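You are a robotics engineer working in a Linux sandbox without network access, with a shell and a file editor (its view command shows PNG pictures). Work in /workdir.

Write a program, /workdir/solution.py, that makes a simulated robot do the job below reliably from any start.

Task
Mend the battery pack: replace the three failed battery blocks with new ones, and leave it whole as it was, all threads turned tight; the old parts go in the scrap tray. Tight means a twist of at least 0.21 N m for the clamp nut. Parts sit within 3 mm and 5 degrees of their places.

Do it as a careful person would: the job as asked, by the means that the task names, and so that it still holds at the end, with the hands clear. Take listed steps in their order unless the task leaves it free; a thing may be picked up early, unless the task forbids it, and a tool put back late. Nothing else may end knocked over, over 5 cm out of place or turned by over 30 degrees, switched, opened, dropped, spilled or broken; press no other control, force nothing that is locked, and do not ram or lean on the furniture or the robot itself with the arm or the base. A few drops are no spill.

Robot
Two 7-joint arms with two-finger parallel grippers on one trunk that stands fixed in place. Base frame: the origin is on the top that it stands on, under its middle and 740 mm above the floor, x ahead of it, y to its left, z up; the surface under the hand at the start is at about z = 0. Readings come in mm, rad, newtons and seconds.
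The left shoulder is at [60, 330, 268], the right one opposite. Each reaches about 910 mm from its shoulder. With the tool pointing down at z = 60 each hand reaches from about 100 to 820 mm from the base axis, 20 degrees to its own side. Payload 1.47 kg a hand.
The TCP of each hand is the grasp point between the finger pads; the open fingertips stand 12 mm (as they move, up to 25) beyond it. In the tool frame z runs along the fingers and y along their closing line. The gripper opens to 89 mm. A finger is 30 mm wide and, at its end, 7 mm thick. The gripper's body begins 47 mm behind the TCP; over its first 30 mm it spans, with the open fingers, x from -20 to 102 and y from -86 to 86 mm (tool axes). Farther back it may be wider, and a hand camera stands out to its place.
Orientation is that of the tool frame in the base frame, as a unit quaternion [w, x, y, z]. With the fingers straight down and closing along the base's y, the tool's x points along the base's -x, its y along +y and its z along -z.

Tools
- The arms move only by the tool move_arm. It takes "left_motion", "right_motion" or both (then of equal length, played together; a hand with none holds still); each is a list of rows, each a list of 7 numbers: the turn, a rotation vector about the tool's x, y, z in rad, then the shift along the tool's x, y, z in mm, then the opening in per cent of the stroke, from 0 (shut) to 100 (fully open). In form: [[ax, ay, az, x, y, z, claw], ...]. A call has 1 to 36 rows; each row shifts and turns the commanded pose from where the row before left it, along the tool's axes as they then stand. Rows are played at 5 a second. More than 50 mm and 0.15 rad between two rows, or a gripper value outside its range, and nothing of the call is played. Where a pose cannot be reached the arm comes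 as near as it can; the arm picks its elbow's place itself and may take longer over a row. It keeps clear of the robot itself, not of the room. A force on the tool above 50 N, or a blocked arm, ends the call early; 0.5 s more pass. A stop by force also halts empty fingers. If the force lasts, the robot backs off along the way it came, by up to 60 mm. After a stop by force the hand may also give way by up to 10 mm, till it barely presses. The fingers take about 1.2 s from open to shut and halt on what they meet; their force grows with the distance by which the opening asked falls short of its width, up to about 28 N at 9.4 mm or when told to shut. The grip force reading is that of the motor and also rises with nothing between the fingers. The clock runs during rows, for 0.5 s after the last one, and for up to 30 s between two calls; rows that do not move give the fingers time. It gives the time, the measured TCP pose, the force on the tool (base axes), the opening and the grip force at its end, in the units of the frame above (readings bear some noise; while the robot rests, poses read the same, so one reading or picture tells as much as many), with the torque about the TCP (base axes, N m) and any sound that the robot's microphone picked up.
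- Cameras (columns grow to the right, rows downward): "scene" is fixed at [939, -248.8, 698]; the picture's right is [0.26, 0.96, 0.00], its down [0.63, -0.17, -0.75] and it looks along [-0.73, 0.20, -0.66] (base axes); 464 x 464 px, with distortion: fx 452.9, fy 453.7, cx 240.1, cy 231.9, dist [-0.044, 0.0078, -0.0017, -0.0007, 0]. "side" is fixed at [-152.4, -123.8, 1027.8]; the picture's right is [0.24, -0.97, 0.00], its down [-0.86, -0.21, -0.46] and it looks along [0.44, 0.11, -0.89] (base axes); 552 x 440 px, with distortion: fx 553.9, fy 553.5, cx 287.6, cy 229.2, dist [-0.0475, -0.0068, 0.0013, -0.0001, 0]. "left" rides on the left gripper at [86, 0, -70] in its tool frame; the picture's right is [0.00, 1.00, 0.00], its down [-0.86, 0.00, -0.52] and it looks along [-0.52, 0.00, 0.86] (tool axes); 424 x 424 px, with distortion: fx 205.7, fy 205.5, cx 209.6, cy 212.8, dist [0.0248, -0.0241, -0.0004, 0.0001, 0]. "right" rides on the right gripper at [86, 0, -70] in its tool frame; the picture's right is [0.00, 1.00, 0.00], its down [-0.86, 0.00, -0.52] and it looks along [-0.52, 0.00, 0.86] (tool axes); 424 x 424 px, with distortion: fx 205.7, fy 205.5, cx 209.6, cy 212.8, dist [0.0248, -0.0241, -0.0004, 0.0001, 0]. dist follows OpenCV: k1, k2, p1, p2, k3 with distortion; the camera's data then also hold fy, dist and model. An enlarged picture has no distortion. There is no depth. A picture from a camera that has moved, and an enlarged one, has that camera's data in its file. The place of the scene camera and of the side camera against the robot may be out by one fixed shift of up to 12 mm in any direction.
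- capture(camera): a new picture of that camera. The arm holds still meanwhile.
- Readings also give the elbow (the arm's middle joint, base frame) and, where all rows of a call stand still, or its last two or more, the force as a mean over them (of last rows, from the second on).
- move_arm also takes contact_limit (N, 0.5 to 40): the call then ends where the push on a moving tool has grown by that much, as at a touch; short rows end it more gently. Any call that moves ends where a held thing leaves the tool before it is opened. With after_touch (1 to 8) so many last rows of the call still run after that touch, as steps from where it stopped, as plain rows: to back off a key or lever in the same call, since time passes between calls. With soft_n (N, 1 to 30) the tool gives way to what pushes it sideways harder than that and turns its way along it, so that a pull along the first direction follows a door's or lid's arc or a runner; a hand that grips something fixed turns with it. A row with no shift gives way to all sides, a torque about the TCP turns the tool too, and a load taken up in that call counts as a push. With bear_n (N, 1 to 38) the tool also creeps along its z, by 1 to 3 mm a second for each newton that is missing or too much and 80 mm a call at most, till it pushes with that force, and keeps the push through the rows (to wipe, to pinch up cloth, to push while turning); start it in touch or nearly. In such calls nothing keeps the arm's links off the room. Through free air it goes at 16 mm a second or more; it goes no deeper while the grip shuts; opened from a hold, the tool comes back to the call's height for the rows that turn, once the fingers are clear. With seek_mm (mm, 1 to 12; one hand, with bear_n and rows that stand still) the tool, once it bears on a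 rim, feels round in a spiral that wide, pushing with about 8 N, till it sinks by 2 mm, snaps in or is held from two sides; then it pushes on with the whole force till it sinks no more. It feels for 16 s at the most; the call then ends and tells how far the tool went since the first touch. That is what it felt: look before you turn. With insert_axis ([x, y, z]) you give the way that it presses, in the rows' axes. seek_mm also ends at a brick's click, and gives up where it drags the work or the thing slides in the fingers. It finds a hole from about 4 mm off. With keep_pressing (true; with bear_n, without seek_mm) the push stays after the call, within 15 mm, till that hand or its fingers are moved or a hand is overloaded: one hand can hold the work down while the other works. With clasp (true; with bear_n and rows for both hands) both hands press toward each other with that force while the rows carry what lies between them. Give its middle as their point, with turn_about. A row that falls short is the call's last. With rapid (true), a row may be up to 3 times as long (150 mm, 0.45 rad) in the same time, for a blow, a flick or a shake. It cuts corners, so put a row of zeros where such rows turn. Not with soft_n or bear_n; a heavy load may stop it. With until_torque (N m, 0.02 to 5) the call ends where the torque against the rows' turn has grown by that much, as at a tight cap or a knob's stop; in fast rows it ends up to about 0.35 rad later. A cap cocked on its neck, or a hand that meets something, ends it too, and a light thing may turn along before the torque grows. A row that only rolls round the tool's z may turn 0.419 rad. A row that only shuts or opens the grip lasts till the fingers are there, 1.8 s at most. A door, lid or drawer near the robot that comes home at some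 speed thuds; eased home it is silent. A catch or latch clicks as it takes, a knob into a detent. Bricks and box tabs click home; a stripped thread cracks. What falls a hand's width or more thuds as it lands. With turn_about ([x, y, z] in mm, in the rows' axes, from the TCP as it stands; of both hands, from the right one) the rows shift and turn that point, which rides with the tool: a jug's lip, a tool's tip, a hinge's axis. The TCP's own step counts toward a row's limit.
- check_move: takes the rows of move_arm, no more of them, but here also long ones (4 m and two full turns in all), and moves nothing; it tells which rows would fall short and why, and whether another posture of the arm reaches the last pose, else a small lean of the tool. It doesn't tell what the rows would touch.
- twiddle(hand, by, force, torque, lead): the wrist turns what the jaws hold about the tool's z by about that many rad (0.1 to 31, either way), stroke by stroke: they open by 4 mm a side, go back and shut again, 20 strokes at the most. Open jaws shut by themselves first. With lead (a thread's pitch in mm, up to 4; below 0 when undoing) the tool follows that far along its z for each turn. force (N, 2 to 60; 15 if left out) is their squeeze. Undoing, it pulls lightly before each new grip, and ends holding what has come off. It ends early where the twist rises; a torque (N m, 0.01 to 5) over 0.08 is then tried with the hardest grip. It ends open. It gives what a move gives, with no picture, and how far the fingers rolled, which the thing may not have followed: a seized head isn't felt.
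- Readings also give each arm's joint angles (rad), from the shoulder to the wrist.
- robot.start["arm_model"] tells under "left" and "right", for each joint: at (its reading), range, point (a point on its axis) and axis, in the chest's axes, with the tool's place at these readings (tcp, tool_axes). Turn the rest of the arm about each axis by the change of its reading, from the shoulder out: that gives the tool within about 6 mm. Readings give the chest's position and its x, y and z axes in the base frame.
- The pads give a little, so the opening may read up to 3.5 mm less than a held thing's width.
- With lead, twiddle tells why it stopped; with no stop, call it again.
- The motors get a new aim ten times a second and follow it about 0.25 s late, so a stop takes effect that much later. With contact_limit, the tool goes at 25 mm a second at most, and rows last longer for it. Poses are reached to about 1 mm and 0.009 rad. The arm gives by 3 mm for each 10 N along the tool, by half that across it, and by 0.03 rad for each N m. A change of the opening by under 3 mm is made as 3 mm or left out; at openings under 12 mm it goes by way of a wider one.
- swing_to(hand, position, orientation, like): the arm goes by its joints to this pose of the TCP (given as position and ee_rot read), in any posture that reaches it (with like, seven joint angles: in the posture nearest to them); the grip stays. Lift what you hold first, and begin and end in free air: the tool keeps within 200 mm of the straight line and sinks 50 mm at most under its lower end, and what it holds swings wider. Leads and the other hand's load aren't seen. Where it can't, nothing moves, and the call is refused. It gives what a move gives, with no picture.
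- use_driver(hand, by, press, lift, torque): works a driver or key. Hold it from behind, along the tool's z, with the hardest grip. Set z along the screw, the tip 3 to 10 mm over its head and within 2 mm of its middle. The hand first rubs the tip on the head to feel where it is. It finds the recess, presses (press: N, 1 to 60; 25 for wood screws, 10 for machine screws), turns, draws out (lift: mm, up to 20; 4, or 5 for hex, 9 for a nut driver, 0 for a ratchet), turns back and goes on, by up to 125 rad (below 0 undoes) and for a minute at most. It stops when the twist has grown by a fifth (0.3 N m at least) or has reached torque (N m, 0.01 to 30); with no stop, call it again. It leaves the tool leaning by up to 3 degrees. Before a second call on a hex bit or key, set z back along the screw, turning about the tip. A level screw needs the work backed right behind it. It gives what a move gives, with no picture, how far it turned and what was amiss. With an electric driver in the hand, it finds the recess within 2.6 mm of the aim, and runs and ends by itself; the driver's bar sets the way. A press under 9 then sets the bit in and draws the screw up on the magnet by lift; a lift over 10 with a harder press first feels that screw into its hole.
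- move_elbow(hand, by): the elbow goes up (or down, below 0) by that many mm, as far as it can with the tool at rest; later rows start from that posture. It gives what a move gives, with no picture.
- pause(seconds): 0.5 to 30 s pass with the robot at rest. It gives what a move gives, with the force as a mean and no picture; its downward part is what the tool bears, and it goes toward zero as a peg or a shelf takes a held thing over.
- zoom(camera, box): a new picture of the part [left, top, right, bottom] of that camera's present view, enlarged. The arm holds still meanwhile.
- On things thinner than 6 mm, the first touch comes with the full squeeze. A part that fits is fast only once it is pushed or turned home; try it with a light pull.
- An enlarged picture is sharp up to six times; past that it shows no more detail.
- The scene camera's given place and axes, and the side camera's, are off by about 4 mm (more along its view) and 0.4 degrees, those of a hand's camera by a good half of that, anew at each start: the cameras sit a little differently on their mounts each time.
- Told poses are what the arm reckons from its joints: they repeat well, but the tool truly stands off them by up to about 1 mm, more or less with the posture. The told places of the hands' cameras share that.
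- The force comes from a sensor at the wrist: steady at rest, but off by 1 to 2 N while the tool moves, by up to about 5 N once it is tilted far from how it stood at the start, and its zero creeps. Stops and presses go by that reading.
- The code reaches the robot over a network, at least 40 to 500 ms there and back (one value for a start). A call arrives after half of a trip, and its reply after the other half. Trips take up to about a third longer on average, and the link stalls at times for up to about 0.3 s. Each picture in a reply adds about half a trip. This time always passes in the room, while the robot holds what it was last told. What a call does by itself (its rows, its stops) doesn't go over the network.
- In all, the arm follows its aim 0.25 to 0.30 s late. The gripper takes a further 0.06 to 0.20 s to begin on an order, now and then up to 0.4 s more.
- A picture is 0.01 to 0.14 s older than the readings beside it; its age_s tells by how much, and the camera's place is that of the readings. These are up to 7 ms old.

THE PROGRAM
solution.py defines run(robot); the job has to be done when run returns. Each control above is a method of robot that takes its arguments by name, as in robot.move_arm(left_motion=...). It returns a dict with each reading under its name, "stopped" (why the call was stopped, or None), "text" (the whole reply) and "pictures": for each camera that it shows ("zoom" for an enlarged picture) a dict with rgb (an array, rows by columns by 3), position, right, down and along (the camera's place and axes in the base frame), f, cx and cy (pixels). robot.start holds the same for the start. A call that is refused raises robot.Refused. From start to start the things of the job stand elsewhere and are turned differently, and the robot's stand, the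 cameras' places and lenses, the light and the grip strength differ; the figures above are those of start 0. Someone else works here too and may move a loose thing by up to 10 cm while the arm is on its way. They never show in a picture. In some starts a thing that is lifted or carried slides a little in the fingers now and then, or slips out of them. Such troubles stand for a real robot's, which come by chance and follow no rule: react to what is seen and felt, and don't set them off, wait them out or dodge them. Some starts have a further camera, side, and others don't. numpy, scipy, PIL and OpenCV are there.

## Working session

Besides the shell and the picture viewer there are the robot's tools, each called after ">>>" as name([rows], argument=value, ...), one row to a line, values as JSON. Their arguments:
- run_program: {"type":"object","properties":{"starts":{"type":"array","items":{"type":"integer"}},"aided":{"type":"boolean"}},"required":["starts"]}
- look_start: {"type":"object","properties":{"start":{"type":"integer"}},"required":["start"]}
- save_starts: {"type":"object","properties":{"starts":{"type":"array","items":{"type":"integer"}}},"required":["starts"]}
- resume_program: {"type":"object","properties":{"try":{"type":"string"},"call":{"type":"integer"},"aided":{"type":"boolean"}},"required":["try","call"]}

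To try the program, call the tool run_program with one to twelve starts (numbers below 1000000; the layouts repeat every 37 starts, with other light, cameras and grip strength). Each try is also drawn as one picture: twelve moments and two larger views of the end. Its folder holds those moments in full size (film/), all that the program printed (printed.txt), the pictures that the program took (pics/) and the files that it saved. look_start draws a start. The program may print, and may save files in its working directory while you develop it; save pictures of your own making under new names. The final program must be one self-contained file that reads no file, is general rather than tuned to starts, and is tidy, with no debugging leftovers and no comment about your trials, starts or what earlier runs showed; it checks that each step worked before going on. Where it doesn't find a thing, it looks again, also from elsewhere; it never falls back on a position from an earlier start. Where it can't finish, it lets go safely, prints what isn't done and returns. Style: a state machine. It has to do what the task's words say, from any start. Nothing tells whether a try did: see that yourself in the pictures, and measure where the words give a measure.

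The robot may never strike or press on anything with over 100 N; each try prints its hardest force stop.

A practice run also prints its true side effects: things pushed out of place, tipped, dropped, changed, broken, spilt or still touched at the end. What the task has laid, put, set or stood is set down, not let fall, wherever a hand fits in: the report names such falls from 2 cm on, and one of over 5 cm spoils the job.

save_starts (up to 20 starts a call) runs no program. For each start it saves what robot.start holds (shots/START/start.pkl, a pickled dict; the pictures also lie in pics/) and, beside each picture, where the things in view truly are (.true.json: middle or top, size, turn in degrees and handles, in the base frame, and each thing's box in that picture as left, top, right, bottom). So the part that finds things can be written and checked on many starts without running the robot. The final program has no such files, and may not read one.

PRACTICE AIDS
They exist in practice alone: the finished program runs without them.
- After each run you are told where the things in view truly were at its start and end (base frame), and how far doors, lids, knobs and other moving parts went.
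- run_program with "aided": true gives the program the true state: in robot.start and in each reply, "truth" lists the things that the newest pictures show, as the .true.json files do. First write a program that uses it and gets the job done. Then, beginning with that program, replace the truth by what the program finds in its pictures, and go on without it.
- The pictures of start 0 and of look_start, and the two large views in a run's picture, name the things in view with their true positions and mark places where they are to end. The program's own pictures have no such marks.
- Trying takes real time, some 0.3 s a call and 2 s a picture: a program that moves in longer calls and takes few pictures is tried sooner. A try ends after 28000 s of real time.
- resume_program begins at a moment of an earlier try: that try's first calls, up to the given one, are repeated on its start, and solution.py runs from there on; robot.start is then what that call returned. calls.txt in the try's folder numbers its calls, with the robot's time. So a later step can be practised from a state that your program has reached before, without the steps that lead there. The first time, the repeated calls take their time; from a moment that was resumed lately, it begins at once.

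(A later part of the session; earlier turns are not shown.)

View /workdir/tmp/m.png

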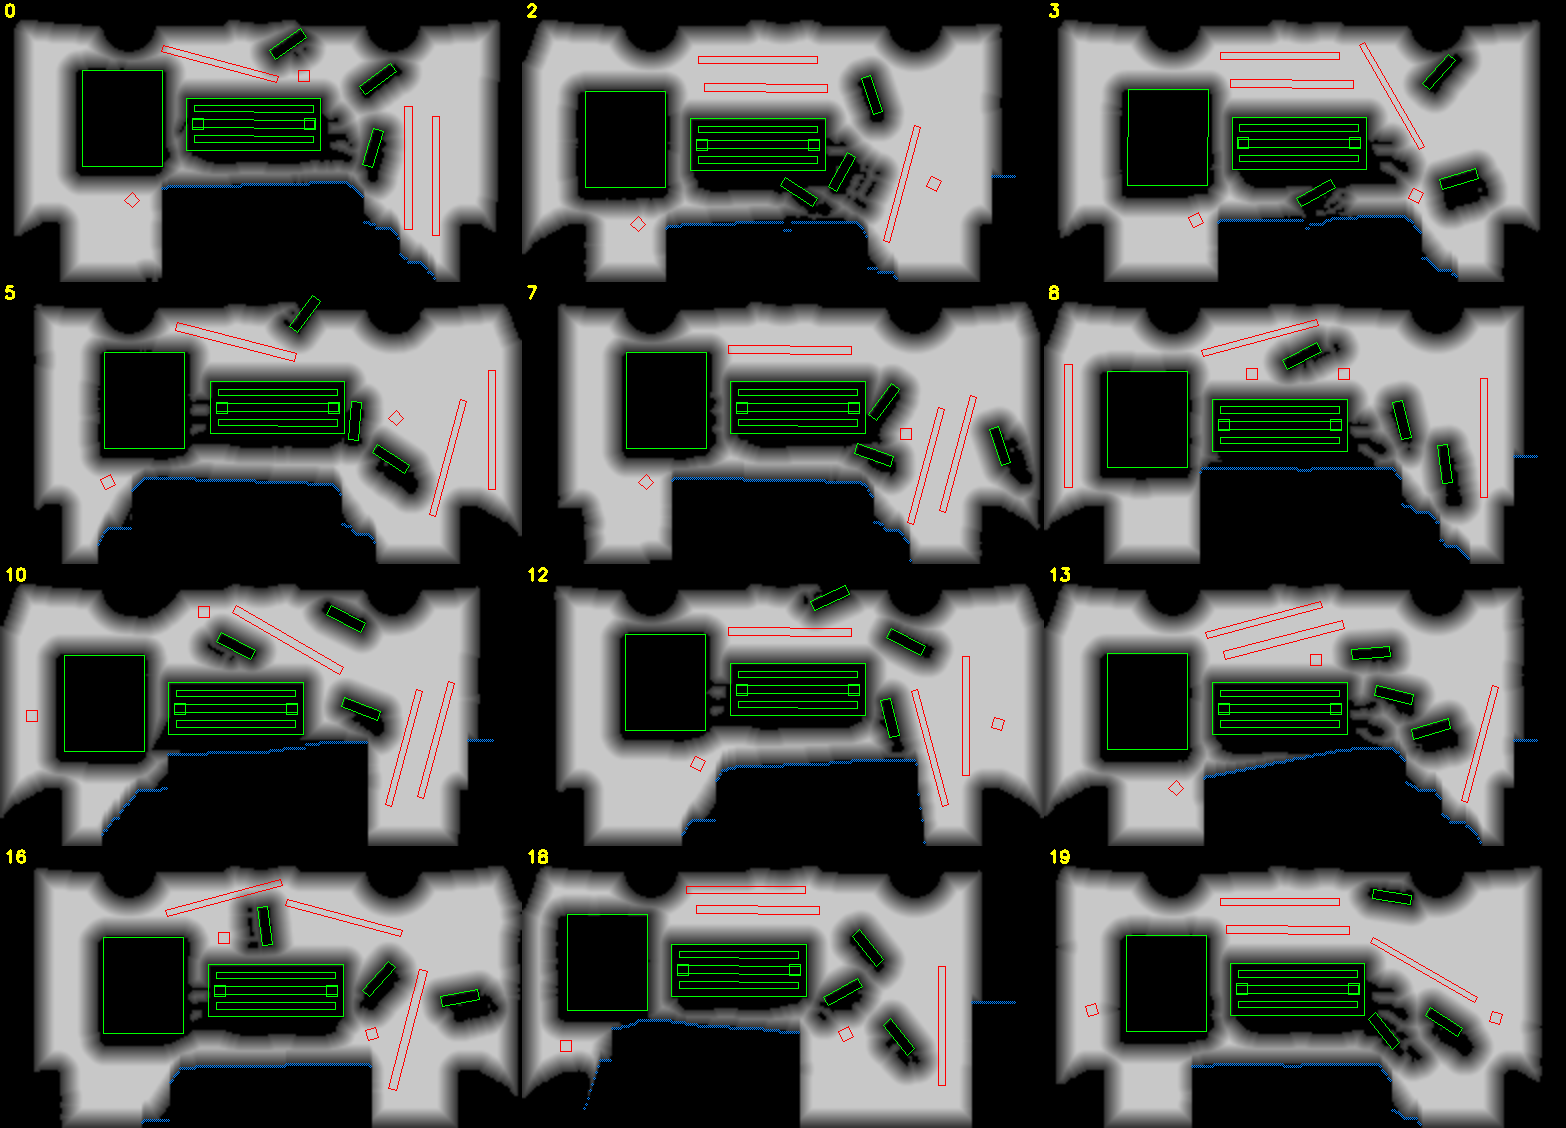

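```bash
cd /workdir && ls -la . src dev && wc -l src/*.py && cat src/a_geom.py src/b_models.py
```

```text
.:
total 112
drwxr-xr-x  9 agent agent  4096 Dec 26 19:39 .
drwxr-xr-x 22 root  root   4096 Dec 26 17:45 ..
-rw-r--r--  1 agent agent   687 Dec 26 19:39 build.py
drwxr-xr-x  2 agent agent  4096 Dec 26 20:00 dev
drwxr-xr-x  2 agent agent  4096 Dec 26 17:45 pics
drwxr-xr-x 36 agent agent  4096 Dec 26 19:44 runs
drwxr-xr-x 22 agent agent  4096 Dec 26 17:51 shots
-rw-r--r--  1 agent agent 61728 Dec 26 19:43 solution.py
drwxr-xr-x  2 agent agent  4096 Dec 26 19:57 src
drwxr-xr-x  3 agent agent  4096 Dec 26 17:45 start0
drwxr-xr-x  2 agent agent  4096 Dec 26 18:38 tmp
-rw-r--r--  1 agent agent   791 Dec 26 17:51 tools_mont.py
-rw-r--r--  1 agent agent  1212 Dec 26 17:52 tools_truth.py

dev:
total 96
drwxr-xr-x 2 agent agent 4096 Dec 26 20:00 .
drwxr-xr-x 9 agent agent 4096 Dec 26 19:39 ..
-rw-r--r-- 1 agent agent 4094 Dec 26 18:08 base.py
-rw-r--r-- 1 agent agent 1116 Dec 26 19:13 col.py
-rw-r--r-- 1 agent agent  764 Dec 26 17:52 e1.py
-rw-r--r-- 1 agent agent 2638 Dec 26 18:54 e10.py
-rw-r--r-- 1 agent agent 1687 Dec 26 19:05 e11.py
-rw-r--r-- 1 agent agent 1233 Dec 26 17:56 e2.py
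-rw-r--r-- 1 agent agent  934 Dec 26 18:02 e3.py
-rw-r--r-- 1 agent agent 1545 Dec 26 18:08 e4.py
-rw-r--r-- 1 agent agent 1407 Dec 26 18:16 e5.py
-rw-r--r-- 1 agent agent 1389 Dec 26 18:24 e6.py
-rw-r--r-- 1 agent agent 2384 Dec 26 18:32 e7.py
-rw-r--r-- 1 agent agent 3045 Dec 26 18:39 e8.py
-rw-r--r-- 1 agent agent 3036 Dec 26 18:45 e9.py
-rw-r--r-- 1 agent agent 1327 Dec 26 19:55 fv.py
-rw-r--r-- 1 agent agent 6032 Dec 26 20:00 harness.py
-rw-r--r-- 1 agent agent 1331 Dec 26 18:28 meas.py
-rw-r--r-- 1 agent agent 1698 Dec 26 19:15 t1.py
-rw-r--r-- 1 agent agent 1634 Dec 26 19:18 t2.py
-rw-r--r-- 1 agent agent  570 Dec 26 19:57 t3.py
-rw-r--r-- 1 agent agent 1465 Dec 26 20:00 t4.py
-rw-r--r-- 1 agent agent 1321 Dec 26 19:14 viz.py

src:
total 80
drwxr-xr-x 2 agent agent  4096 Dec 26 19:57 .
drwxr-xr-x 9 agent agent  4096 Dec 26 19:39 ..
-rw-r--r-- 1 agent agent  2056 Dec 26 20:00 a_geom.py
-rw-r--r-- 1 agent agent  5204 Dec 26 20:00 b_models.py
-rw-r--r-- 1 agent agent 10387 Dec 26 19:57 c_vision.py
-rw-r--r-- 1 agent agent  9613 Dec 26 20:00 d_arm.py
-rw-r--r-- 1 agent agent  5490 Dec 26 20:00 e_bench.py
-rw-r--r-- 1 agent agent 25462 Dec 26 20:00 f_job.py
   71 src/a_geom.py
   97 src/b_models.py
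  199 src/c_vision.py
  203 src/d_arm.py
   94 src/e_bench.py
  552 src/f_job.py
 1216 total
"""Mends the battery pack: nuts, clamp bar and bus bars off, failed blocks out, new ones in, all back on."""
from collections import namedtuple
from enum import Enum, auto
from itertools import islice, product

import cv2
import numpy as np
from scipy.ndimage import distance_transform_edt, minimum_filter1d
from scipy.spatial.transform import Rotation


# ---------------------------------------------------------------- geometry (mm, degrees, 4 x 4 poses)

def pose(x=0.0, y=0.0, z=0.0, yaw=0.0, pitch=0.0, roll=0.0):
    T = np.eye(4)
    T[:3, :3] = Rotation.from_euler('ZYX', [yaw, pitch, roll], degrees=True).as_matrix()
    T[:3, 3] = x, y, z
    return T


def twist(v):
    """The pose made of a shift (mm) and a rotation vector (degrees)."""
    T = np.eye(4)
    T[:3, :3] = cv2.Rodrigues(np.radians(np.asarray(v[3:], float)))[0]
    T[:3, 3] = v[:3]
    return T


def untwist(T):
    return np.r_[T[:3, 3], Rotation.from_matrix(T[:3, :3]).as_rotvec(degrees=True)]


def apply(T, points):
    return np.asarray(points, float) @ T[:3, :3].T + T[:3, 3]


def wrap(angle, period=360.0):
    return (angle + period / 2) % period - period / 2


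def heading(T):
    """Yaw of a thing or of the tool, read from its y axis, which stays level when it pitches."""
    return np.degrees(np.arctan2(-T[0, 1], T[1, 1]))


def raised(T, dz):
    return pose(z=dz) @ T


def levelled(T, z):
    return pose(T[0, 3], T[1, 3], z, heading(T))


def box(x, y, z):
    """Corners of a box, from a pair of limits for each axis."""
    return np.unique([[a, b, c] for a in x for b in y for c in z], axis=0).astype(float)


def patch(x, y, z, length, width):
    return box((x - length / 2, x + length / 2), (y - width / 2, y + width / 2), (z, z))


def rings(x, y, *levels):
    """Points on circles round one upright axis, each given as (height, radius)."""
    a = np.linspace(0, 2 * np.pi, 24, endpoint=False)
    return np.vstack([np.c_[x + r * np.cos(a), y + r * np.sin(a), np.full(len(a), z)] for z, r in levels])


inv = np.linalg.inv
DOWN = pose(pitch=180)


# ---------------------------------------------------------------- the parts

# A part's frame stands on its foot; x runs along it, toward the red end or side.
# size: its extent. marks: convex outlines or single edges to fit, each with its channel. pattern: rectangles (material, x, y,
# length, width, weight) as seen from above at the height face. period: the turn after which it looks the same.
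# grasp: the TCP's height over the foot, the width between the fingers, and their opening on the way there.
Model = namedtuple('Model', 'size marks pattern face period grasp', defaults=(None,) * 4)
Grasp = namedtuple('Grasp', 'height width opening')

SLOTS = (-105, -63, -21, 21, 63, 105)   # along the pack
STUD, RAIL = 140, 38                    # studs and pins along the pack; bus bars across it
FLOOR, BLOCK_TOP, BAR_SEAT, BAR_REST, PIN_TOP = 6, 68, 72, 74, 82
NUT_SEAT, NUT_START, STUD_TOP = 75.5, 83, 86
THREAD = 1.25
SAFE_HEIGHT = 80                        # above every loose thing
SLOT_OPENING = 28.4                     # clears a block and still fits beside its neighbours


def placed(marks, T):
    return [(channel, apply(T, points)) for channel, points in marks]


def block_model(label):
    marks = [(label, patch(0, 0, 62.2, 54, 22)), ('red', patch(RAIL, 0, 62.2, 18, 22))]
    marks += [('white', rings(x, 0, (62.5, 4), (66, 4))) for x in (-RAIL, RAIL)]
    pattern = [(label, 0, 0, 54, 20, 0.4), ('red', RAIL, 0, 18, 20, 0.6), ('red', RAIL, 0, 44, 46, -0.45),
               ('black', -RAIL, 0, 18, 20, 0.2)]
    return Model((96, 25, 66), marks, pattern, 62, 360, Grasp(61.5, 25, 46))


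def bus_bar_model(colour):
    strokes = [(10, 2.4), (2.4, 10)] if colour == 'red' else [(10, 2.4)]
    marks = [('white', patch(x, 0, 12.4, *stroke)) for x in (-85, 85) for stroke in strokes]
    marks += [(colour, box((-149, 149), (-8, 8), (0, 12)))]
    marks += [('hole', rings(x, 0, (12, 3.5))) for x in (-STUD, STUD)]
    pattern = [(colour, 0, 0, 298, 14, 1.25), (colour, 0, 0, 330, 56, -1.0)]
    return Model((298, 16, 24), marks, pattern, 12, 180, Grasp(28.5, 16, 26))


NEW_BLOCK, FAILED_BLOCK = block_model('green'), block_model('orange')
RED_BAR, BLACK_BAR = bus_bar_model('red'), bus_bar_model('black')
CLAMP_BAR = Model((306, 20, 24),
                  [('yellow', box((-153, 153), (-10, 10), (0.3, 7.7)))]
                  + [('yellow', np.array([[152.7 * k, 8 * k, 7.6], [152.7 * k, -8 * k, 7.6]])) for k in (-1, 1)],
                  [('yellow', 0, 0, 306, 16, 1.25), ('yellow', 0, 0, 340, 64, -1.0)], 10, 180, Grasp(35, 12, 25))
NUT = Model((28, 28, 30), [('brass', rings(0, 0, (30, 13.2)))],
            [('yellow', 0, 0, 22, 22, 1.25), ('yellow', 0, 0, 64, 64, -1.3)], 30, 1, Grasp(38, 28, 40))
TRAY = Model((240, 200, 40), [('red', box((-120, 120), (-100, 100), (0, 40)))],
             [('red', 0, 0, 240, 200, 2.6), ('red', 0, 0, 300, 260, -2.6)], 30, 180)

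RED_SEAT, BLACK_SEAT, CLAMP_SEAT = pose(RAIL, 0, BAR_SEAT, 90), pose(-RAIL, 0, BAR_SEAT, 90), pose(0, 0, BLOCK_TOP, 90)
PACK = Model((130, 336, STUD_TOP),
             [mark for mark in placed(RED_BAR.marks, RED_SEAT) + placed(BLACK_BAR.marks, BLACK_SEAT)
              if mark[0] == 'white'],
             [('red', RAIL, 0, 14, 298, 0.45), ('black', -RAIL, 0, 14, 298, 0.15), ('yellow', 0, 0, 16, 306, 0.5),
              ('red', 0, 0, 14, 298, -0.3), ('yellow', 0, 0, 100, 360, -0.3)], 86, 360)


def corners(model):
    length, width, height = model.size
    return box((-length / 2, length / 2), (-width / 2, width / 2), (0, height))


def fingertip(opening):
    """How far the fingertips stand beyond the TCP."""
    return 25 - 13 * (max(opening - 20, 0) / 69) ** 2


def gripper_solids(opening):
    """What the hand's camera sees of the gripper, as convex solids in the tool frame."""
    half, tip = opening / 2, fingertip(opening)
    solids = [box((-22, 22), (-60, 60), (-66, -52))]
    for side in (-1, 1):
        solids.append(np.r_[box((-16, 16), (side * (half - 0.3), side * (half + 8)), (tip + 1, tip + 1)),
                            box((-16, 16), (side * (half - 0.3), side * (half + 16)), (tip - 45, tip - 8))])
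        solids.append(np.r_[box((-19, 19), (side * half, side * (half + 26)), (tip - 55, tip - 38)),
                            box((-19, 19), (side * 10, side * (55 + 0.4 * half)), (-60, -55))])
    return solids


def outline(x, y, z, step=8.0):
    """Points round a level rectangle."""
    xs, ys = (np.linspace(*limits, int(abs(limits[1] - limits[0]) / step) + 2) for limits in (x, y))
    return np.array([[a, b, z] for a in xs for b in y] + [[a, b, z] for a in x for b in ys], float)


def gripper_points(opening):
    """Points on the hull of the gripper and wrist, in the tool frame."""
    half, tip, wide = opening / 2, fingertip(opening), 50 + 0.41 * opening
    points = [outline((-22, 22), (-wide, wide), -47), outline((22, 104), (-45, 45), -47),
              outline((-45, 110), (-50, 50), -90, 20), rings(0, 0, (-140, 55), (-200, 55))]
    for side in (-1, 1):
        for thick, z in ((7, tip), (14.5, tip - 9), (16, tip - 35), (42, -30)):
            points.append(outline((-15, 15), (side * half, side * (half + thick)), z))
    return np.vstack(points)
```

```bash
cd /workdir && cat src/c_vision.py
```

```text
# ---------------------------------------------------------------- seeing

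# Mixes of R, G and B in which a material is brighter than what lies round it.
CHANNELS = {'red': (1, -1, 0), 'yellow': (0, 1, -1), 'green': (-0.5, 1, -0.5), 'white': (0, 0.3, 0.7),
            'orange': (1, 0, -1), 'brass': (1, 0, -0.4), 'hole': (-1, 0, 0), 'black': (1, -1.7, 0.7)}


def ramp(value, low, high):
    return np.clip((value - low) / (high - low), 0, 1)


def materials(rgb):
    """How much each pixel looks like each material, from 0 to 1."""
    r, g, b = np.moveaxis(cv2.GaussianBlur(rgb, (0, 0), 0.6) + 4.0, -1, 0)
    warm, sunny, bright = (r - g) / (r + g), (g - b) / (g + b), (r + g + b) / 3
    leafy = (g - (r + b) / 2) / bright
    plain = ramp(leafy, 0.12, 0.07) * ramp(abs(warm), 0.16, 0.1) * ramp(abs(sunny), 0.16, 0.1)
    glare = ramp(np.minimum(r, g), 215, 240) * ramp(sunny, 0.0, 0.03)
    return {'red': ramp(warm, 0.1, 0.22) * ramp(sunny, 0.19, 0.11),
            'orange': ramp(warm, 0.11, 0.19) * ramp(sunny, 0.1, 0.17),
            'yellow': np.maximum(ramp(sunny, 0.1, 0.22) * ramp(warm, -0.09, -0.03) * ramp(warm, 0.26, 0.16), glare),
            'green': ramp(leafy, 0.3, 0.42) * ramp(warm, -0.05, -0.12),
            'table': ramp(leafy, 0.06, 0.12) * ramp(leafy, 0.45, 0.33) * ramp(warm, -0.02, -0.06),
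            'black': plain * ramp(bright, 170, 130),
            'white': plain * ramp(bright, 95, 125)}


class View:
    """A picture with its camera's place, and the solids that hide parts of the scene in it."""

    def __init__(self, picture, mount=np.eye(4), cover=()):
        self.rgb = picture['rgb'].astype(np.float32)
        self.focal = np.array([picture['f'], picture.get('fy', picture['f'])])
        self.centre = np.array([picture['cx'], picture['cy']])
        self.dist = picture.get('dist', [0.0] * 5)
        self.told = np.eye(4)
        self.told[:3, :3] = Rotation.from_matrix(np.c_[picture['right'], picture['down'], picture['along']]).as_matrix()
        self.told[:3, 3] = picture['position']
        self.camera = self.told @ mount
        self.open = np.ones(self.rgb.shape[:2], np.float32)
        self.cache = {}
        for solid in cover:
            self.hide(solid)

    def hide(self, solid):
        corners = self.project(solid)[0].clip(-5000, 5000).round().astype(np.int32)
        cv2.fillConvexPoly(self.open, cv2.convexHull(corners), 0)

    def project(self, points, camera=None):
        """Pixels of points in the base frame, and the mm that a pixel spans at each."""
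        camera = self.camera if camera is None else camera
        local = (np.asarray(points, float) - camera[:3, 3]) @ camera[:3, :3]
        depth = np.maximum(local[..., 2], 5.0)
        x, y = local[..., 0] / depth, local[..., 1] / depth
        k1, k2, p1, p2, k3 = self.dist
        r2 = np.minimum(x * x + y * y, 2.2)
        gain = 1 + r2 * (k1 + r2 * (k2 + r2 * k3))
        bent = np.stack([x * gain + 2 * p1 * x * y + p2 * (r2 + 2 * x * x),
                         y * gain + 2 * p2 * x * y + p1 * (r2 + 2 * y * y)], -1)
        return self.centre + self.focal * bent, depth / self.focal[0]

    def layer(self, name):
        if name not in self.cache:
            self.cache[name] = cv2.GaussianBlur(self.rgb @ np.float32(CHANNELS[name]), (0, 0), 0.9)
        return self.cache[name]

    def material(self, name):
        if 'materials' not in self.cache:
            self.cache['materials'] = materials(self.rgb)
        return self.cache['materials'][name]

    @staticmethod
    def sample(image, pixels):
        pixels = pixels.astype(np.float32)
        return cv2.remap(image, pixels[..., 0], pixels[..., 1], cv2.INTER_LINEAR, borderValue=0)


def mosaic(views, names, points):
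    """The materials at a grid of points, as a mean over the views that show them, and where any does."""
    sums, total = {name: 0.0 for name in names}, 0.0
    for view in views:
        pixels, size = view.project(points)
        weight = view.sample(view.open, pixels) / np.float32(size) ** 2
        total = total + weight
        for name in names:
            sums[name] = sums[name] + weight * view.sample(view.material(name), pixels)
    return {name: sums[name] / np.maximum(total, 1e-6) for name in names}, np.float32(total > 1e-3)


def grid(centre, half, step, z):
    axes = [c + np.arange(-round(h / step), round(h / step) + 1) * step for c, h in zip(centre, half)]
    return np.stack([*np.meshgrid(*axes, indexing='ij'), np.full([len(a) for a in axes], float(z))], -1)


def detect(views, model, centre, half, step=2.5, z=0.0, count=1):
    """The likeliest upright poses of a model in a window of the table, as (score, pose), best first."""
    reach = max(np.hypot(abs(x) + a / 2, abs(y) + b / 2) for _, x, y, a, b, _ in model.pattern)
    points = grid(centre, np.add(half, reach), step, z + model.face)
    maps, seen = mosaic(views, {p[0] for p in model.pattern}, points)
    offsets = grid((0, 0), (reach, reach), step, 0)
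    best, best_yaw = np.full(seen.shape, -9.0), np.zeros(seen.shape)
    for yaw in np.arange(0, model.period, min(10.0, np.degrees(7 / reach))):
        local = offsets @ pose(yaw=yaw)[:3, :3]
        score = 0.0
        for name, x, y, a, b, weight in model.pattern:
            inside = np.float32(ramp(a / 2 - abs(local[..., 0] - x), -step / 2, step / 2)
                                * ramp(b / 2 - abs(local[..., 1] - y), -step / 2, step / 2))
            inside /= inside.sum()
            shown = cv2.filter2D(seen, -1, inside, borderType=cv2.BORDER_CONSTANT)
            found = cv2.filter2D(maps[name], -1, inside, borderType=cv2.BORDER_CONSTANT)
            score = score + weight * found / (0.3 + 0.7 * shown)
        best_yaw[score > best] = yaw
        best = np.maximum(best, score)
    best[(abs(points[..., :2] - centre) > half).any(-1)] = -9.0
    hits = []
    for _ in range(count):
        at = np.unravel_index(best.argmax(), best.shape)
        T = pose(*points[at][:2], z, best_yaw[at])
        hits.append((best[at], T))
        best[(abs(apply(inv(T), points)[..., :2]) < np.array(model.size[:2]) * 0.8).all(-1)] = -9.0
    return hits


def find_edges(view, camera, model, T, span):
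    """Looks for the outline of each mark within span mm of where the pose T puts it.

    Gives a row for each point of it in view: the model's point, the pixel found, the normal in mm a pixel,
    the weight (0 where no edge shows) and the point's share of its mark.
    """
    found = []
    for channel, points in model.marks:
        pixels = view.project(apply(T, points), camera)[0]
        start = cv2.convexHull(pixels.astype(np.float32), returnPoints=False)[:, 0]
        start, end = (start, np.roll(start, -1)) if len(points) > 2 else np.array([[0], [1]])
        side = pixels[end] - pixels[start]
        length = np.linalg.norm(side, axis=1) + 1e-9
        number = int(np.clip(length.sum() / 3, 8, 80))
        due = np.sqrt(np.linalg.norm(points[end] - points[start], axis=1))   # short sides get more than their share
        way = (np.arange(number) + 0.5) / number * due.sum()
        k = np.searchsorted(np.cumsum(due), way)
        share = 1 - (np.cumsum(due)[k] - way) / due[k]
        local = points[start[k]] + share[:, None] * (points[end[k]] - points[start[k]])
        at, size = view.project(apply(T, local), camera)
        normal = np.c_[side[k, 1], -side[k, 0]] / length[k, None]
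        limit = np.maximum(span / size, 2.5)
        steps = np.linspace(-1, 1, 41) * limit[:, None]
        line = at[:, None] + steps[..., None] * normal[:, None]
        usable = view.sample(view.open, at[:, None] + np.array([[-3], [0], [3]]) * normal[:, None]).min(1) > 0.99
        layer = view.layer(channel)
        fall = view.sample(layer, line - normal[:, None]) - view.sample(layer, line + normal[:, None])
        fall *= view.sample(view.open, line) > 0.99
        peak = (fall * (1 - 0.5 * np.linspace(-1, 1, 41) ** 2)).argmax(1)
        near = abs(steps - steps[np.arange(number), peak, None]) < np.maximum(2.0, limit / 19)[:, None]
        top = (fall * near).max(1)
        mass = near * np.maximum(fall - 0.6 * top[:, None], 0) + 1e-9
        shift = (mass * steps).sum(1) / mass.sum(1)
        good = (top > 7) & (peak > 0) & (peak < 40)
        weight = good * np.sqrt(8 / number) * ramp(top, 0, 25) / (0.15 + 0.3 * size)
        found.append(np.c_[local, at + shift[:, None] * normal, normal * size[:, None], weight,
                           np.full(number, 1 / number)][usable])
    return np.vstack(found)


def fit(views, model, T, spread, spans=(6, 3, 1.5, 1), mount_spread=()):
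    """Fits a pose to the outlines in the views; spread is how far each of its six freedoms may be off.

    With mount_spread the error in the camera's mount is fitted too. Gives the pose, the mount's correction and
    a quality: the share of the outline that was found where they put it, in the direction where it is least.
    """
    spread = np.r_[spread, mount_spread]
    x, unit = np.zeros(len(spread)), np.eye(len(spread))

    def unpack(x):
        values = np.r_[x * spread, np.zeros(6)]
        return T @ twist(values[:6]), twist(values[6:12])

    def misses(x):
        thing, mount = unpack(x)
        pixels = np.vstack([view.project(apply(thing, e[:, :3]), view.camera @ mount)[0]
                            for view, e in zip(views, edges)])
        return ((pixels - every[:, 3:5]) * every[:, 5:7]).sum(1)

    for span in spans:
        thing, mount = unpack(x)
        edges = [find_edges(view, view.camera @ mount, model, thing, span) for view in views]
        every = np.vstack(edges)
        miss = misses(x)
        slope = np.stack([(misses(x + 0.01 * e) - miss) / 0.01 for e in unit], 1)
        step = np.zeros(len(x))
        for soft in np.geomspace(span, span / 4, 10):
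            weight = every[:, 7] ** 2 / (1 + ((miss + slope @ step) / soft) ** 2) ** 2
            step = -np.linalg.solve(slope.T * weight @ slope + unit, slope.T * weight @ miss + x)
        x = x + step
    size = np.linalg.norm(every[:, 5:7], axis=1)
    normal = every[:, 5:7] / size[:, None]
    agree = (every[:, 7] > 0) & (abs(misses(x)) < 0.5 + 0.6 * size)
    shown, found = (normal.T * weight @ normal for weight in (every[:, 8], every[:, 8] * agree))
    return (*unpack(x), np.linalg.eigvals(np.linalg.solve(shown + 0.03 * np.eye(2), found)).real.min())
```

```bash
cd /workdir && cat src/d_arm.py src/e_bench.py
```

```text
# ---------------------------------------------------------------- moving

class Trouble(Exception):
    """A step did not go as it should."""


class Arm:
    """One arm with its gripper and camera. It keeps track of the commanded pose, since rows are relative to it."""

    STROKE = 88.8       # mm of opening at 100 per cent
    WRIST = 145.0       # degrees that the last joint is turned either way when screwing

    def __init__(self, robot, side):
        self.robot, self.side = robot, side
        self.sign = 1 if side == 'left' else -1
        self.readings = dict(robot.start)
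        self.shoulder = np.array(robot.start['arm_model'][side]['point'][0][:2])
        self.lens = View(robot.start['pictures'][side])
        self.camera_on_tool = inv(self.pose) @ self.lens.told
        self.mount = np.eye(4)          # correction of the camera's told place
        self.pack = None                # the pack's pose as this arm reckons it
        self.parked = False
        self.aim, self.landings = self.pose, 0
        self.opening = self.width
        self.load, self.held = None, None   # the part in the fingers and its pose in the tool frame

    def read(self, name):
        return self.readings[f'{self.side}_{name}']

    @property
    def pose(self):
        w, x, y, z = self.read('ee_rot')
        T = np.eye(4)
        T[:3, :3] = Rotation.from_quat([x, y, z, w]).as_matrix()
        T[:3, 3] = self.read('position')
        return T

    @property
    def width(self):
        return float(self.read('width'))

    @property
    def force(self):
        return np.array(self.readings.get(f'{self.side}_mean force', self.read('ft_force')), float)

    @property
    def wrist(self):
        return np.degrees(self.read('joint angles')[6])

    def polar(self, T):
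        offset = T[:2, 3] - self.shoulder
        return np.linalg.norm(offset), np.degrees(np.arctan2(offset[1], offset[0]))

    def winding(self, T):
        """How far the wrist is turned from its lower stop with the tool at T; it cannot pass 0 or 360."""
        return (self.sign * (heading(T) - self.polar(T)[1]) + 5) % 360 - 5

    def upright(self, x, y, z, winding):
        """The tool pointing down at a place, with the wrist wound so far."""
        return pose(x, y, z, self.polar(pose(x, y))[1] + self.sign * winding) @ DOWN

    def hull(self):
        """Points on the hand and on what it holds, in the tool frame."""
        points = gripper_points(max(self.width, self.opening))
        if self.load is None:
            return points
        length, width, _ = self.load.model.size
        return np.r_[points, apply(self.held, outline((-length / 2, length / 2), (-width / 2, width / 2), 0))]

    # -- paths

    def line(self, target, step=40.0, start=None):
        """Poses in a straight line to a target that is turned but little."""
        start = self.aim if start is None else start
        whole = untwist(inv(start) @ target)
        count = int(max(np.linalg.norm(whole[:3]) / step, np.linalg.norm(whole[3:]) / 8) + 0.999)
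        return [start @ twist(whole * k / count) for k in range(1, count + 1)]

    def sweep(self, start, end, turning):
        """Poses from start to end that keep off the shoulder and the wrist's stops.

        The hand turns during the stretch of the way given as turning.
        """
        share = np.linspace(0, 1, 401)[:, None]
        points = start[:3, 3] + share * (end[:3, 3] - start[:3, 3])
        offsets = points[:, :2] - self.shoulder
        radius = np.linalg.norm(offsets, axis=1, keepdims=True)
        least = np.minimum(radius[0] + share * (radius[-1] - radius[0]), 260)
        points[:, :2] = self.shoulder + offsets * np.maximum(least / radius, 1)
        w0, w1 = self.wrist + 180 + wrap(self.winding(start) - self.wrist - 180), self.winding(end)
        lean0, lean1 = (untwist(inv(pose(yaw=heading(T)) @ DOWN) @ T)[3:] for T in (start, end))
        turn = ramp(share, *turning)
        bearing = np.degrees(np.unwrap(np.arctan2(offsets[:, 1], offsets[:, 0])))[:, None]
        path = np.c_[points, bearing + self.sign * (w0 + turn * (w1 - w0)), lean0 + turn * (lean1 - lean0)]
        steps = np.diff(path, axis=0)
        effort = np.maximum(np.linalg.norm(steps[:, :3], axis=1) / 42, np.linalg.norm(steps[:, 3:], axis=1) / 8)
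        effort = np.r_[0, np.cumsum(effort + 1e-9)]
        marks = np.linspace(0, effort[-1], int(effort[-1]) + 2)[1:]
        return [pose(*p[:4]) @ DOWN @ twist([0, 0, 0, *p[4:]])
                for p in np.transpose([np.interp(marks, effort, column) for column in path.T])]

    def progress(self, poses):
        """The pose on a path that is nearest to the measured one: there a stop leaves the commanded pose."""
        nearest = []
        for a, b in zip(poses, poses[1:]):
            row, done = untwist(inv(a) @ b), untwist(inv(a) @ self.pose)
            part = row * np.clip(row @ done / (row @ row + 1e-9), -1, 1)
            nearest.append((np.linalg.norm(done - part), a @ twist(part)))
        return min(nearest, key=lambda pair: pair[0])[1]

    def rows(self, poses, start=None):
        claw = min(100.0, 100 * self.opening / self.STROKE)
        steps = [untwist(inv(a) @ b) for a, b in zip([self.aim if start is None else start] + poses, poses)]
        return [[round(float(v), 6) for v in (*np.radians(s[3:]), *s[:3], claw)] for s in steps]

    def reaches(self, poses):
        """Whether the arm can follow these poses from where it is."""
        stride = len(poses) // 36 + 1
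        rows = self.rows(poses[(len(poses) - 1) % stride::stride])
        return 'fall short' not in self.robot.check_move(**{self.side + '_motion': rows})['text']

    # -- motions

    def play(self, poses, **options):
        """Moves through the poses. Tells whether a limit among the options ended the move early."""
        for first in range(0, len(poses), 36):
            chunk = poses[first:first + 36]
            reply = self.robot.move_arm(**{self.side + '_motion': self.rows(chunk)}, **options)
            self.readings, self.parked = reply, False
            short = 'out of reach' in reply['text'] or reply['stopped'] and not options
            if short:
                self.aim, self.landings = self.pose, 0
            else:
                self.aim = self.progress([self.aim] + chunk) if reply['stopped'] else chunk[-1]
            if self.load is not None and self.width < self.load.model.grasp.width - 6:
                part, self.load = self.load, None
                part.place = 'unknown'
                raise Trouble(f'the {part.name} slipped out of the fingers')
            if short:
                raise Trouble(f'the {self.side} arm did not get there')
            if reply['stopped']:
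                return True
        return False

    def fly(self, poses):
        """Moves through free air, where the measured pose tells how well the commanded one is known."""
        if poses:
            self.play(poses)
            self.landings += 1
            error = untwist(inv(self.aim) @ self.pose)
            self.aim = self.aim @ twist(error / (1 if abs(error).max() > 2.5 else min(self.landings, 6)))

    def feel(self, target, limit, step=8.0):
        """Moves in a line until the push grows by limit N; tells whether it did."""
        return self.play(self.line(target, step), contact_limit=limit)

    def rest(self):
        self.play([self.aim] * 3)

    def heard(self, sound):
        return any(sound in line for line in self.readings['text'].splitlines() if 'heard' in line)

    def set_fingers(self, opening):
        self.opening = opening
        self.play([self.aim])

    def room(self, way):
        """Degrees that the wrist can still turn clockwise (way 1) or back (way -1), as seen from above."""
        return self.WRIST + self.sign * way * self.wrist

    def spin(self, start, axis, angle, lead=0.0, step=23.5, **options):
        """Turns clockwise from a pose about an upright axis, sinking by lead a turn.

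        Gives the angle turned, and whether a limit ended the turn.
        """
        wrist, pivot = self.wrist, pose(*axis)
        poses = [pivot @ pose(z=-lead * a / 360, yaw=-a) @ inv(pivot) @ start
                 for a in np.linspace(0, angle, int(abs(angle) / step) + 2)]
        stopped = self.play(self.line(start, 5) + poses[1:], **options)
        rough = self.sign * (wrist - self.wrist)
        return rough + wrap(heading(start) - heading(self.pose) - rough), stopped

    # -- pictures

    def look(self, focus=None, hide_load=True):
        """A picture from the hand's camera, enlarged round the points of focus if there are any."""
        height, width = self.lens.open.shape
        side = width
        if focus is not None:
            pixels = self.lens.project(focus, self.pose @ self.camera_on_tool @ self.mount)[0]
            low, high = pixels.min(0).clip(0, width), pixels.max(0).clip(0, width)
            side = int(max((high - low).max() * 1.1 + 24, width / 5.5))
        if side < 0.85 * width:
            left, top = (int(v) for v in ((low + high - side) / 2).clip(0, (width - side, height - side)))
            picture = self.robot.zoom(camera=self.side, box=[left, top, left + side, top + side])['pictures']['zoom']
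        else:
            picture = self.robot.capture(camera=self.side)['pictures'][self.side]
        cover = gripper_solids(self.width)
        if self.load is not None and hide_load:
            cover.append(apply(self.held, corners(self.load.model) * (1.03, 1.15, 1)))
        return View(picture, self.mount, [apply(self.pose, solid) for solid in cover])



# ---------------------------------------------------------------- the bench

class Part:
    """A thing on the bench. Its place is 'pack', 'table', 'tray', 'hand' or 'unknown'."""

    def __init__(self, name, model, home=None):
        self.name, self.model = name, model
        self.home = home                    # where it belongs, in the pack's frame
        self.place, self.pose = 'unknown', None
        self.arm, self.seat = None, None    # the arm that took it off the pack, and where it sat for that arm
        self.spot = None                    # room on the table that is kept for it
        self.fast = True                    # snapped home or turned tight

    def gap(self, points, at):
        """How far points lie outside its box, which reaches down to the table; below 0 inside."""
        length, width, height = self.model.size
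        local = apply(inv(at), points)
        beyond = np.concatenate([abs(local[..., :2]) - (length / 2, width / 2), local[..., 2:] - height], -1)
        return np.linalg.norm(np.maximum(beyond, 0), axis=-1) + np.minimum(beyond.max(-1), 0)


class Bench:
    """What stands on the table, for keeping clear of it and for finding room."""

    CELL = 5.0

    def __init__(self, parts, arms):
        self.parts = parts
        self.columns = [((0, 0), 58)] + [(arm.shoulder, 66) for arm in arms]    # the robot's post and shoulders
        self.floor = grid((350, 0), (350, 650), self.CELL, 0)
        self.bare = np.zeros(self.floor.shape[:2])          # distance to anything that is not table top
        self.front = np.full(self.floor.shape[1], 2000.0)   # the leaflet's foot, for each y

    def chart(self, views, pack):
        maps, _ = mosaic(views, ('table', 'white'), self.floor)
        x, y = self.floor[..., 0], self.floor[..., 1]
        self.bare = self.CELL * distance_transform_edt(np.pad(cv2.blur(maps['table'], (3, 3)) > 0.5, 1))[1:-1, 1:-1]
        paper = cv2.morphologyEx(np.uint8(maps['white'] > 0.5), cv2.MORPH_OPEN, np.ones((3, 7))) > 0
        paper &= (x > pack.pose[0, 3] + 75) & (abs(y) < 560)
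        self.front = minimum_filter1d(np.where(paper, x, 2000.0).min(0), 11)

    def gap(self, points, *skip):
        """How far each point is from everything but the parts and places to skip."""
        x, y, z = np.moveaxis(points, -1, 0)
        gaps = [np.maximum(np.interp(y, self.floor[0, :, 1], self.front) + 0.4 * z - x, z - 280)]
        gaps += [np.hypot(x - at[0], y - at[1]) - radius for at, radius in self.columns]
        gaps += [part.gap(points, part.pose) for part in self.parts
                 if part not in skip and part.place not in (*skip, 'hand', 'unknown')]
        return np.min(gaps, 0)

    def admits(self, arm, tool, opening, margin, *skip):
        """Whether the wrist can take a pose and the hand has room there."""
        return 20 < arm.winding(tool) < 335 and self.gap(apply(tool, gripper_points(opening)), *skip).min() > margin

    def free_spots(self, arm, part, grip):
        """Poses on the bare table to which an arm can bring a part, as (cost, pose); roomy and near ones first."""
        length, width, _ = part.model.size
        kept = [other.gap(self.floor, other.spot) for other in self.parts if other is not part and other.spot is not None]
        room = np.float32(np.min([self.bare, self.gap(self.floor), *kept], 0))
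        x, y = np.moveaxis(self.floor[..., :2] - arm.shoulder, -1, 0)
        radius, offsets = np.hypot(x, y), grid((0, 0), (length / 2 + 10,) * 2, self.CELL, 0)
        spots = []
        for yaw in range(0, 360, 15):
            local = abs(offsets @ pose(yaw=yaw)[:3, :3])
            margin = cv2.erode(room, np.uint8((local[..., 0] <= length / 2) & (local[..., 1] <= width / 2)))
            winding = arm.sign * (yaw + heading(grip) - np.degrees(np.arctan2(y, x))) % 360
            cost = (np.linalg.norm(self.floor - part.pose[:3, 3], axis=-1) / 20 + abs(radius - 400) / 20
                    + abs(winding - arm.winding(part.pose @ grip)) / 30 - np.minimum(margin, 50))
            usable = (margin > 12) & (radius > 235) & (radius < 600) & (abs(winding - 180) < 140)
            spots += [(cost[i, j], *self.floor[i, j], yaw) for i, j in np.argwhere(usable[::2, ::2]) * 2]
        for cost, *spot in sorted(spots):
            if self.admits(arm, pose(*spot) @ grip, part.model.grasp.opening, 15):
                yield cost, pose(*spot)

    def hover(self, arm, T):
        """The lowest pose above T from which the hand can move sideways."""
        points = apply(T, arm.hull())
        for lift in np.arange(max(SAFE_HEIGHT - points[:, 2].min(), 0), 300, 4):
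            if self.gap(points + (0, 0, lift)).min() > 12:
                return raised(T, lift)
        raise Trouble('there is no room for the hand')

    def route(self, arm, target):
        """Poses to a target in free air: up as far as needed, across, and down."""
        hull, ends = arm.hull(), (arm.aim, target)
        lowest = max(max(T[2, 3], SAFE_HEIGHT + T[2, 3] - apply(T, hull)[:, 2].min()) for T in ends)
        for height, turning in product(np.arange(lowest, lowest + 330, 20), ((0, 1), (0, 0.4), (0.6, 1))):
            start, end = (raised(T, height - T[2, 3]) for T in ends)
            way = arm.sweep(start, end, turning)
            if all(self.gap(apply(T, hull)).min() > 8 for T in way):
                return arm.line(start) + way + arm.line(target, start=end)
        raise Trouble(f'there is no way for the {arm.side} arm')
```

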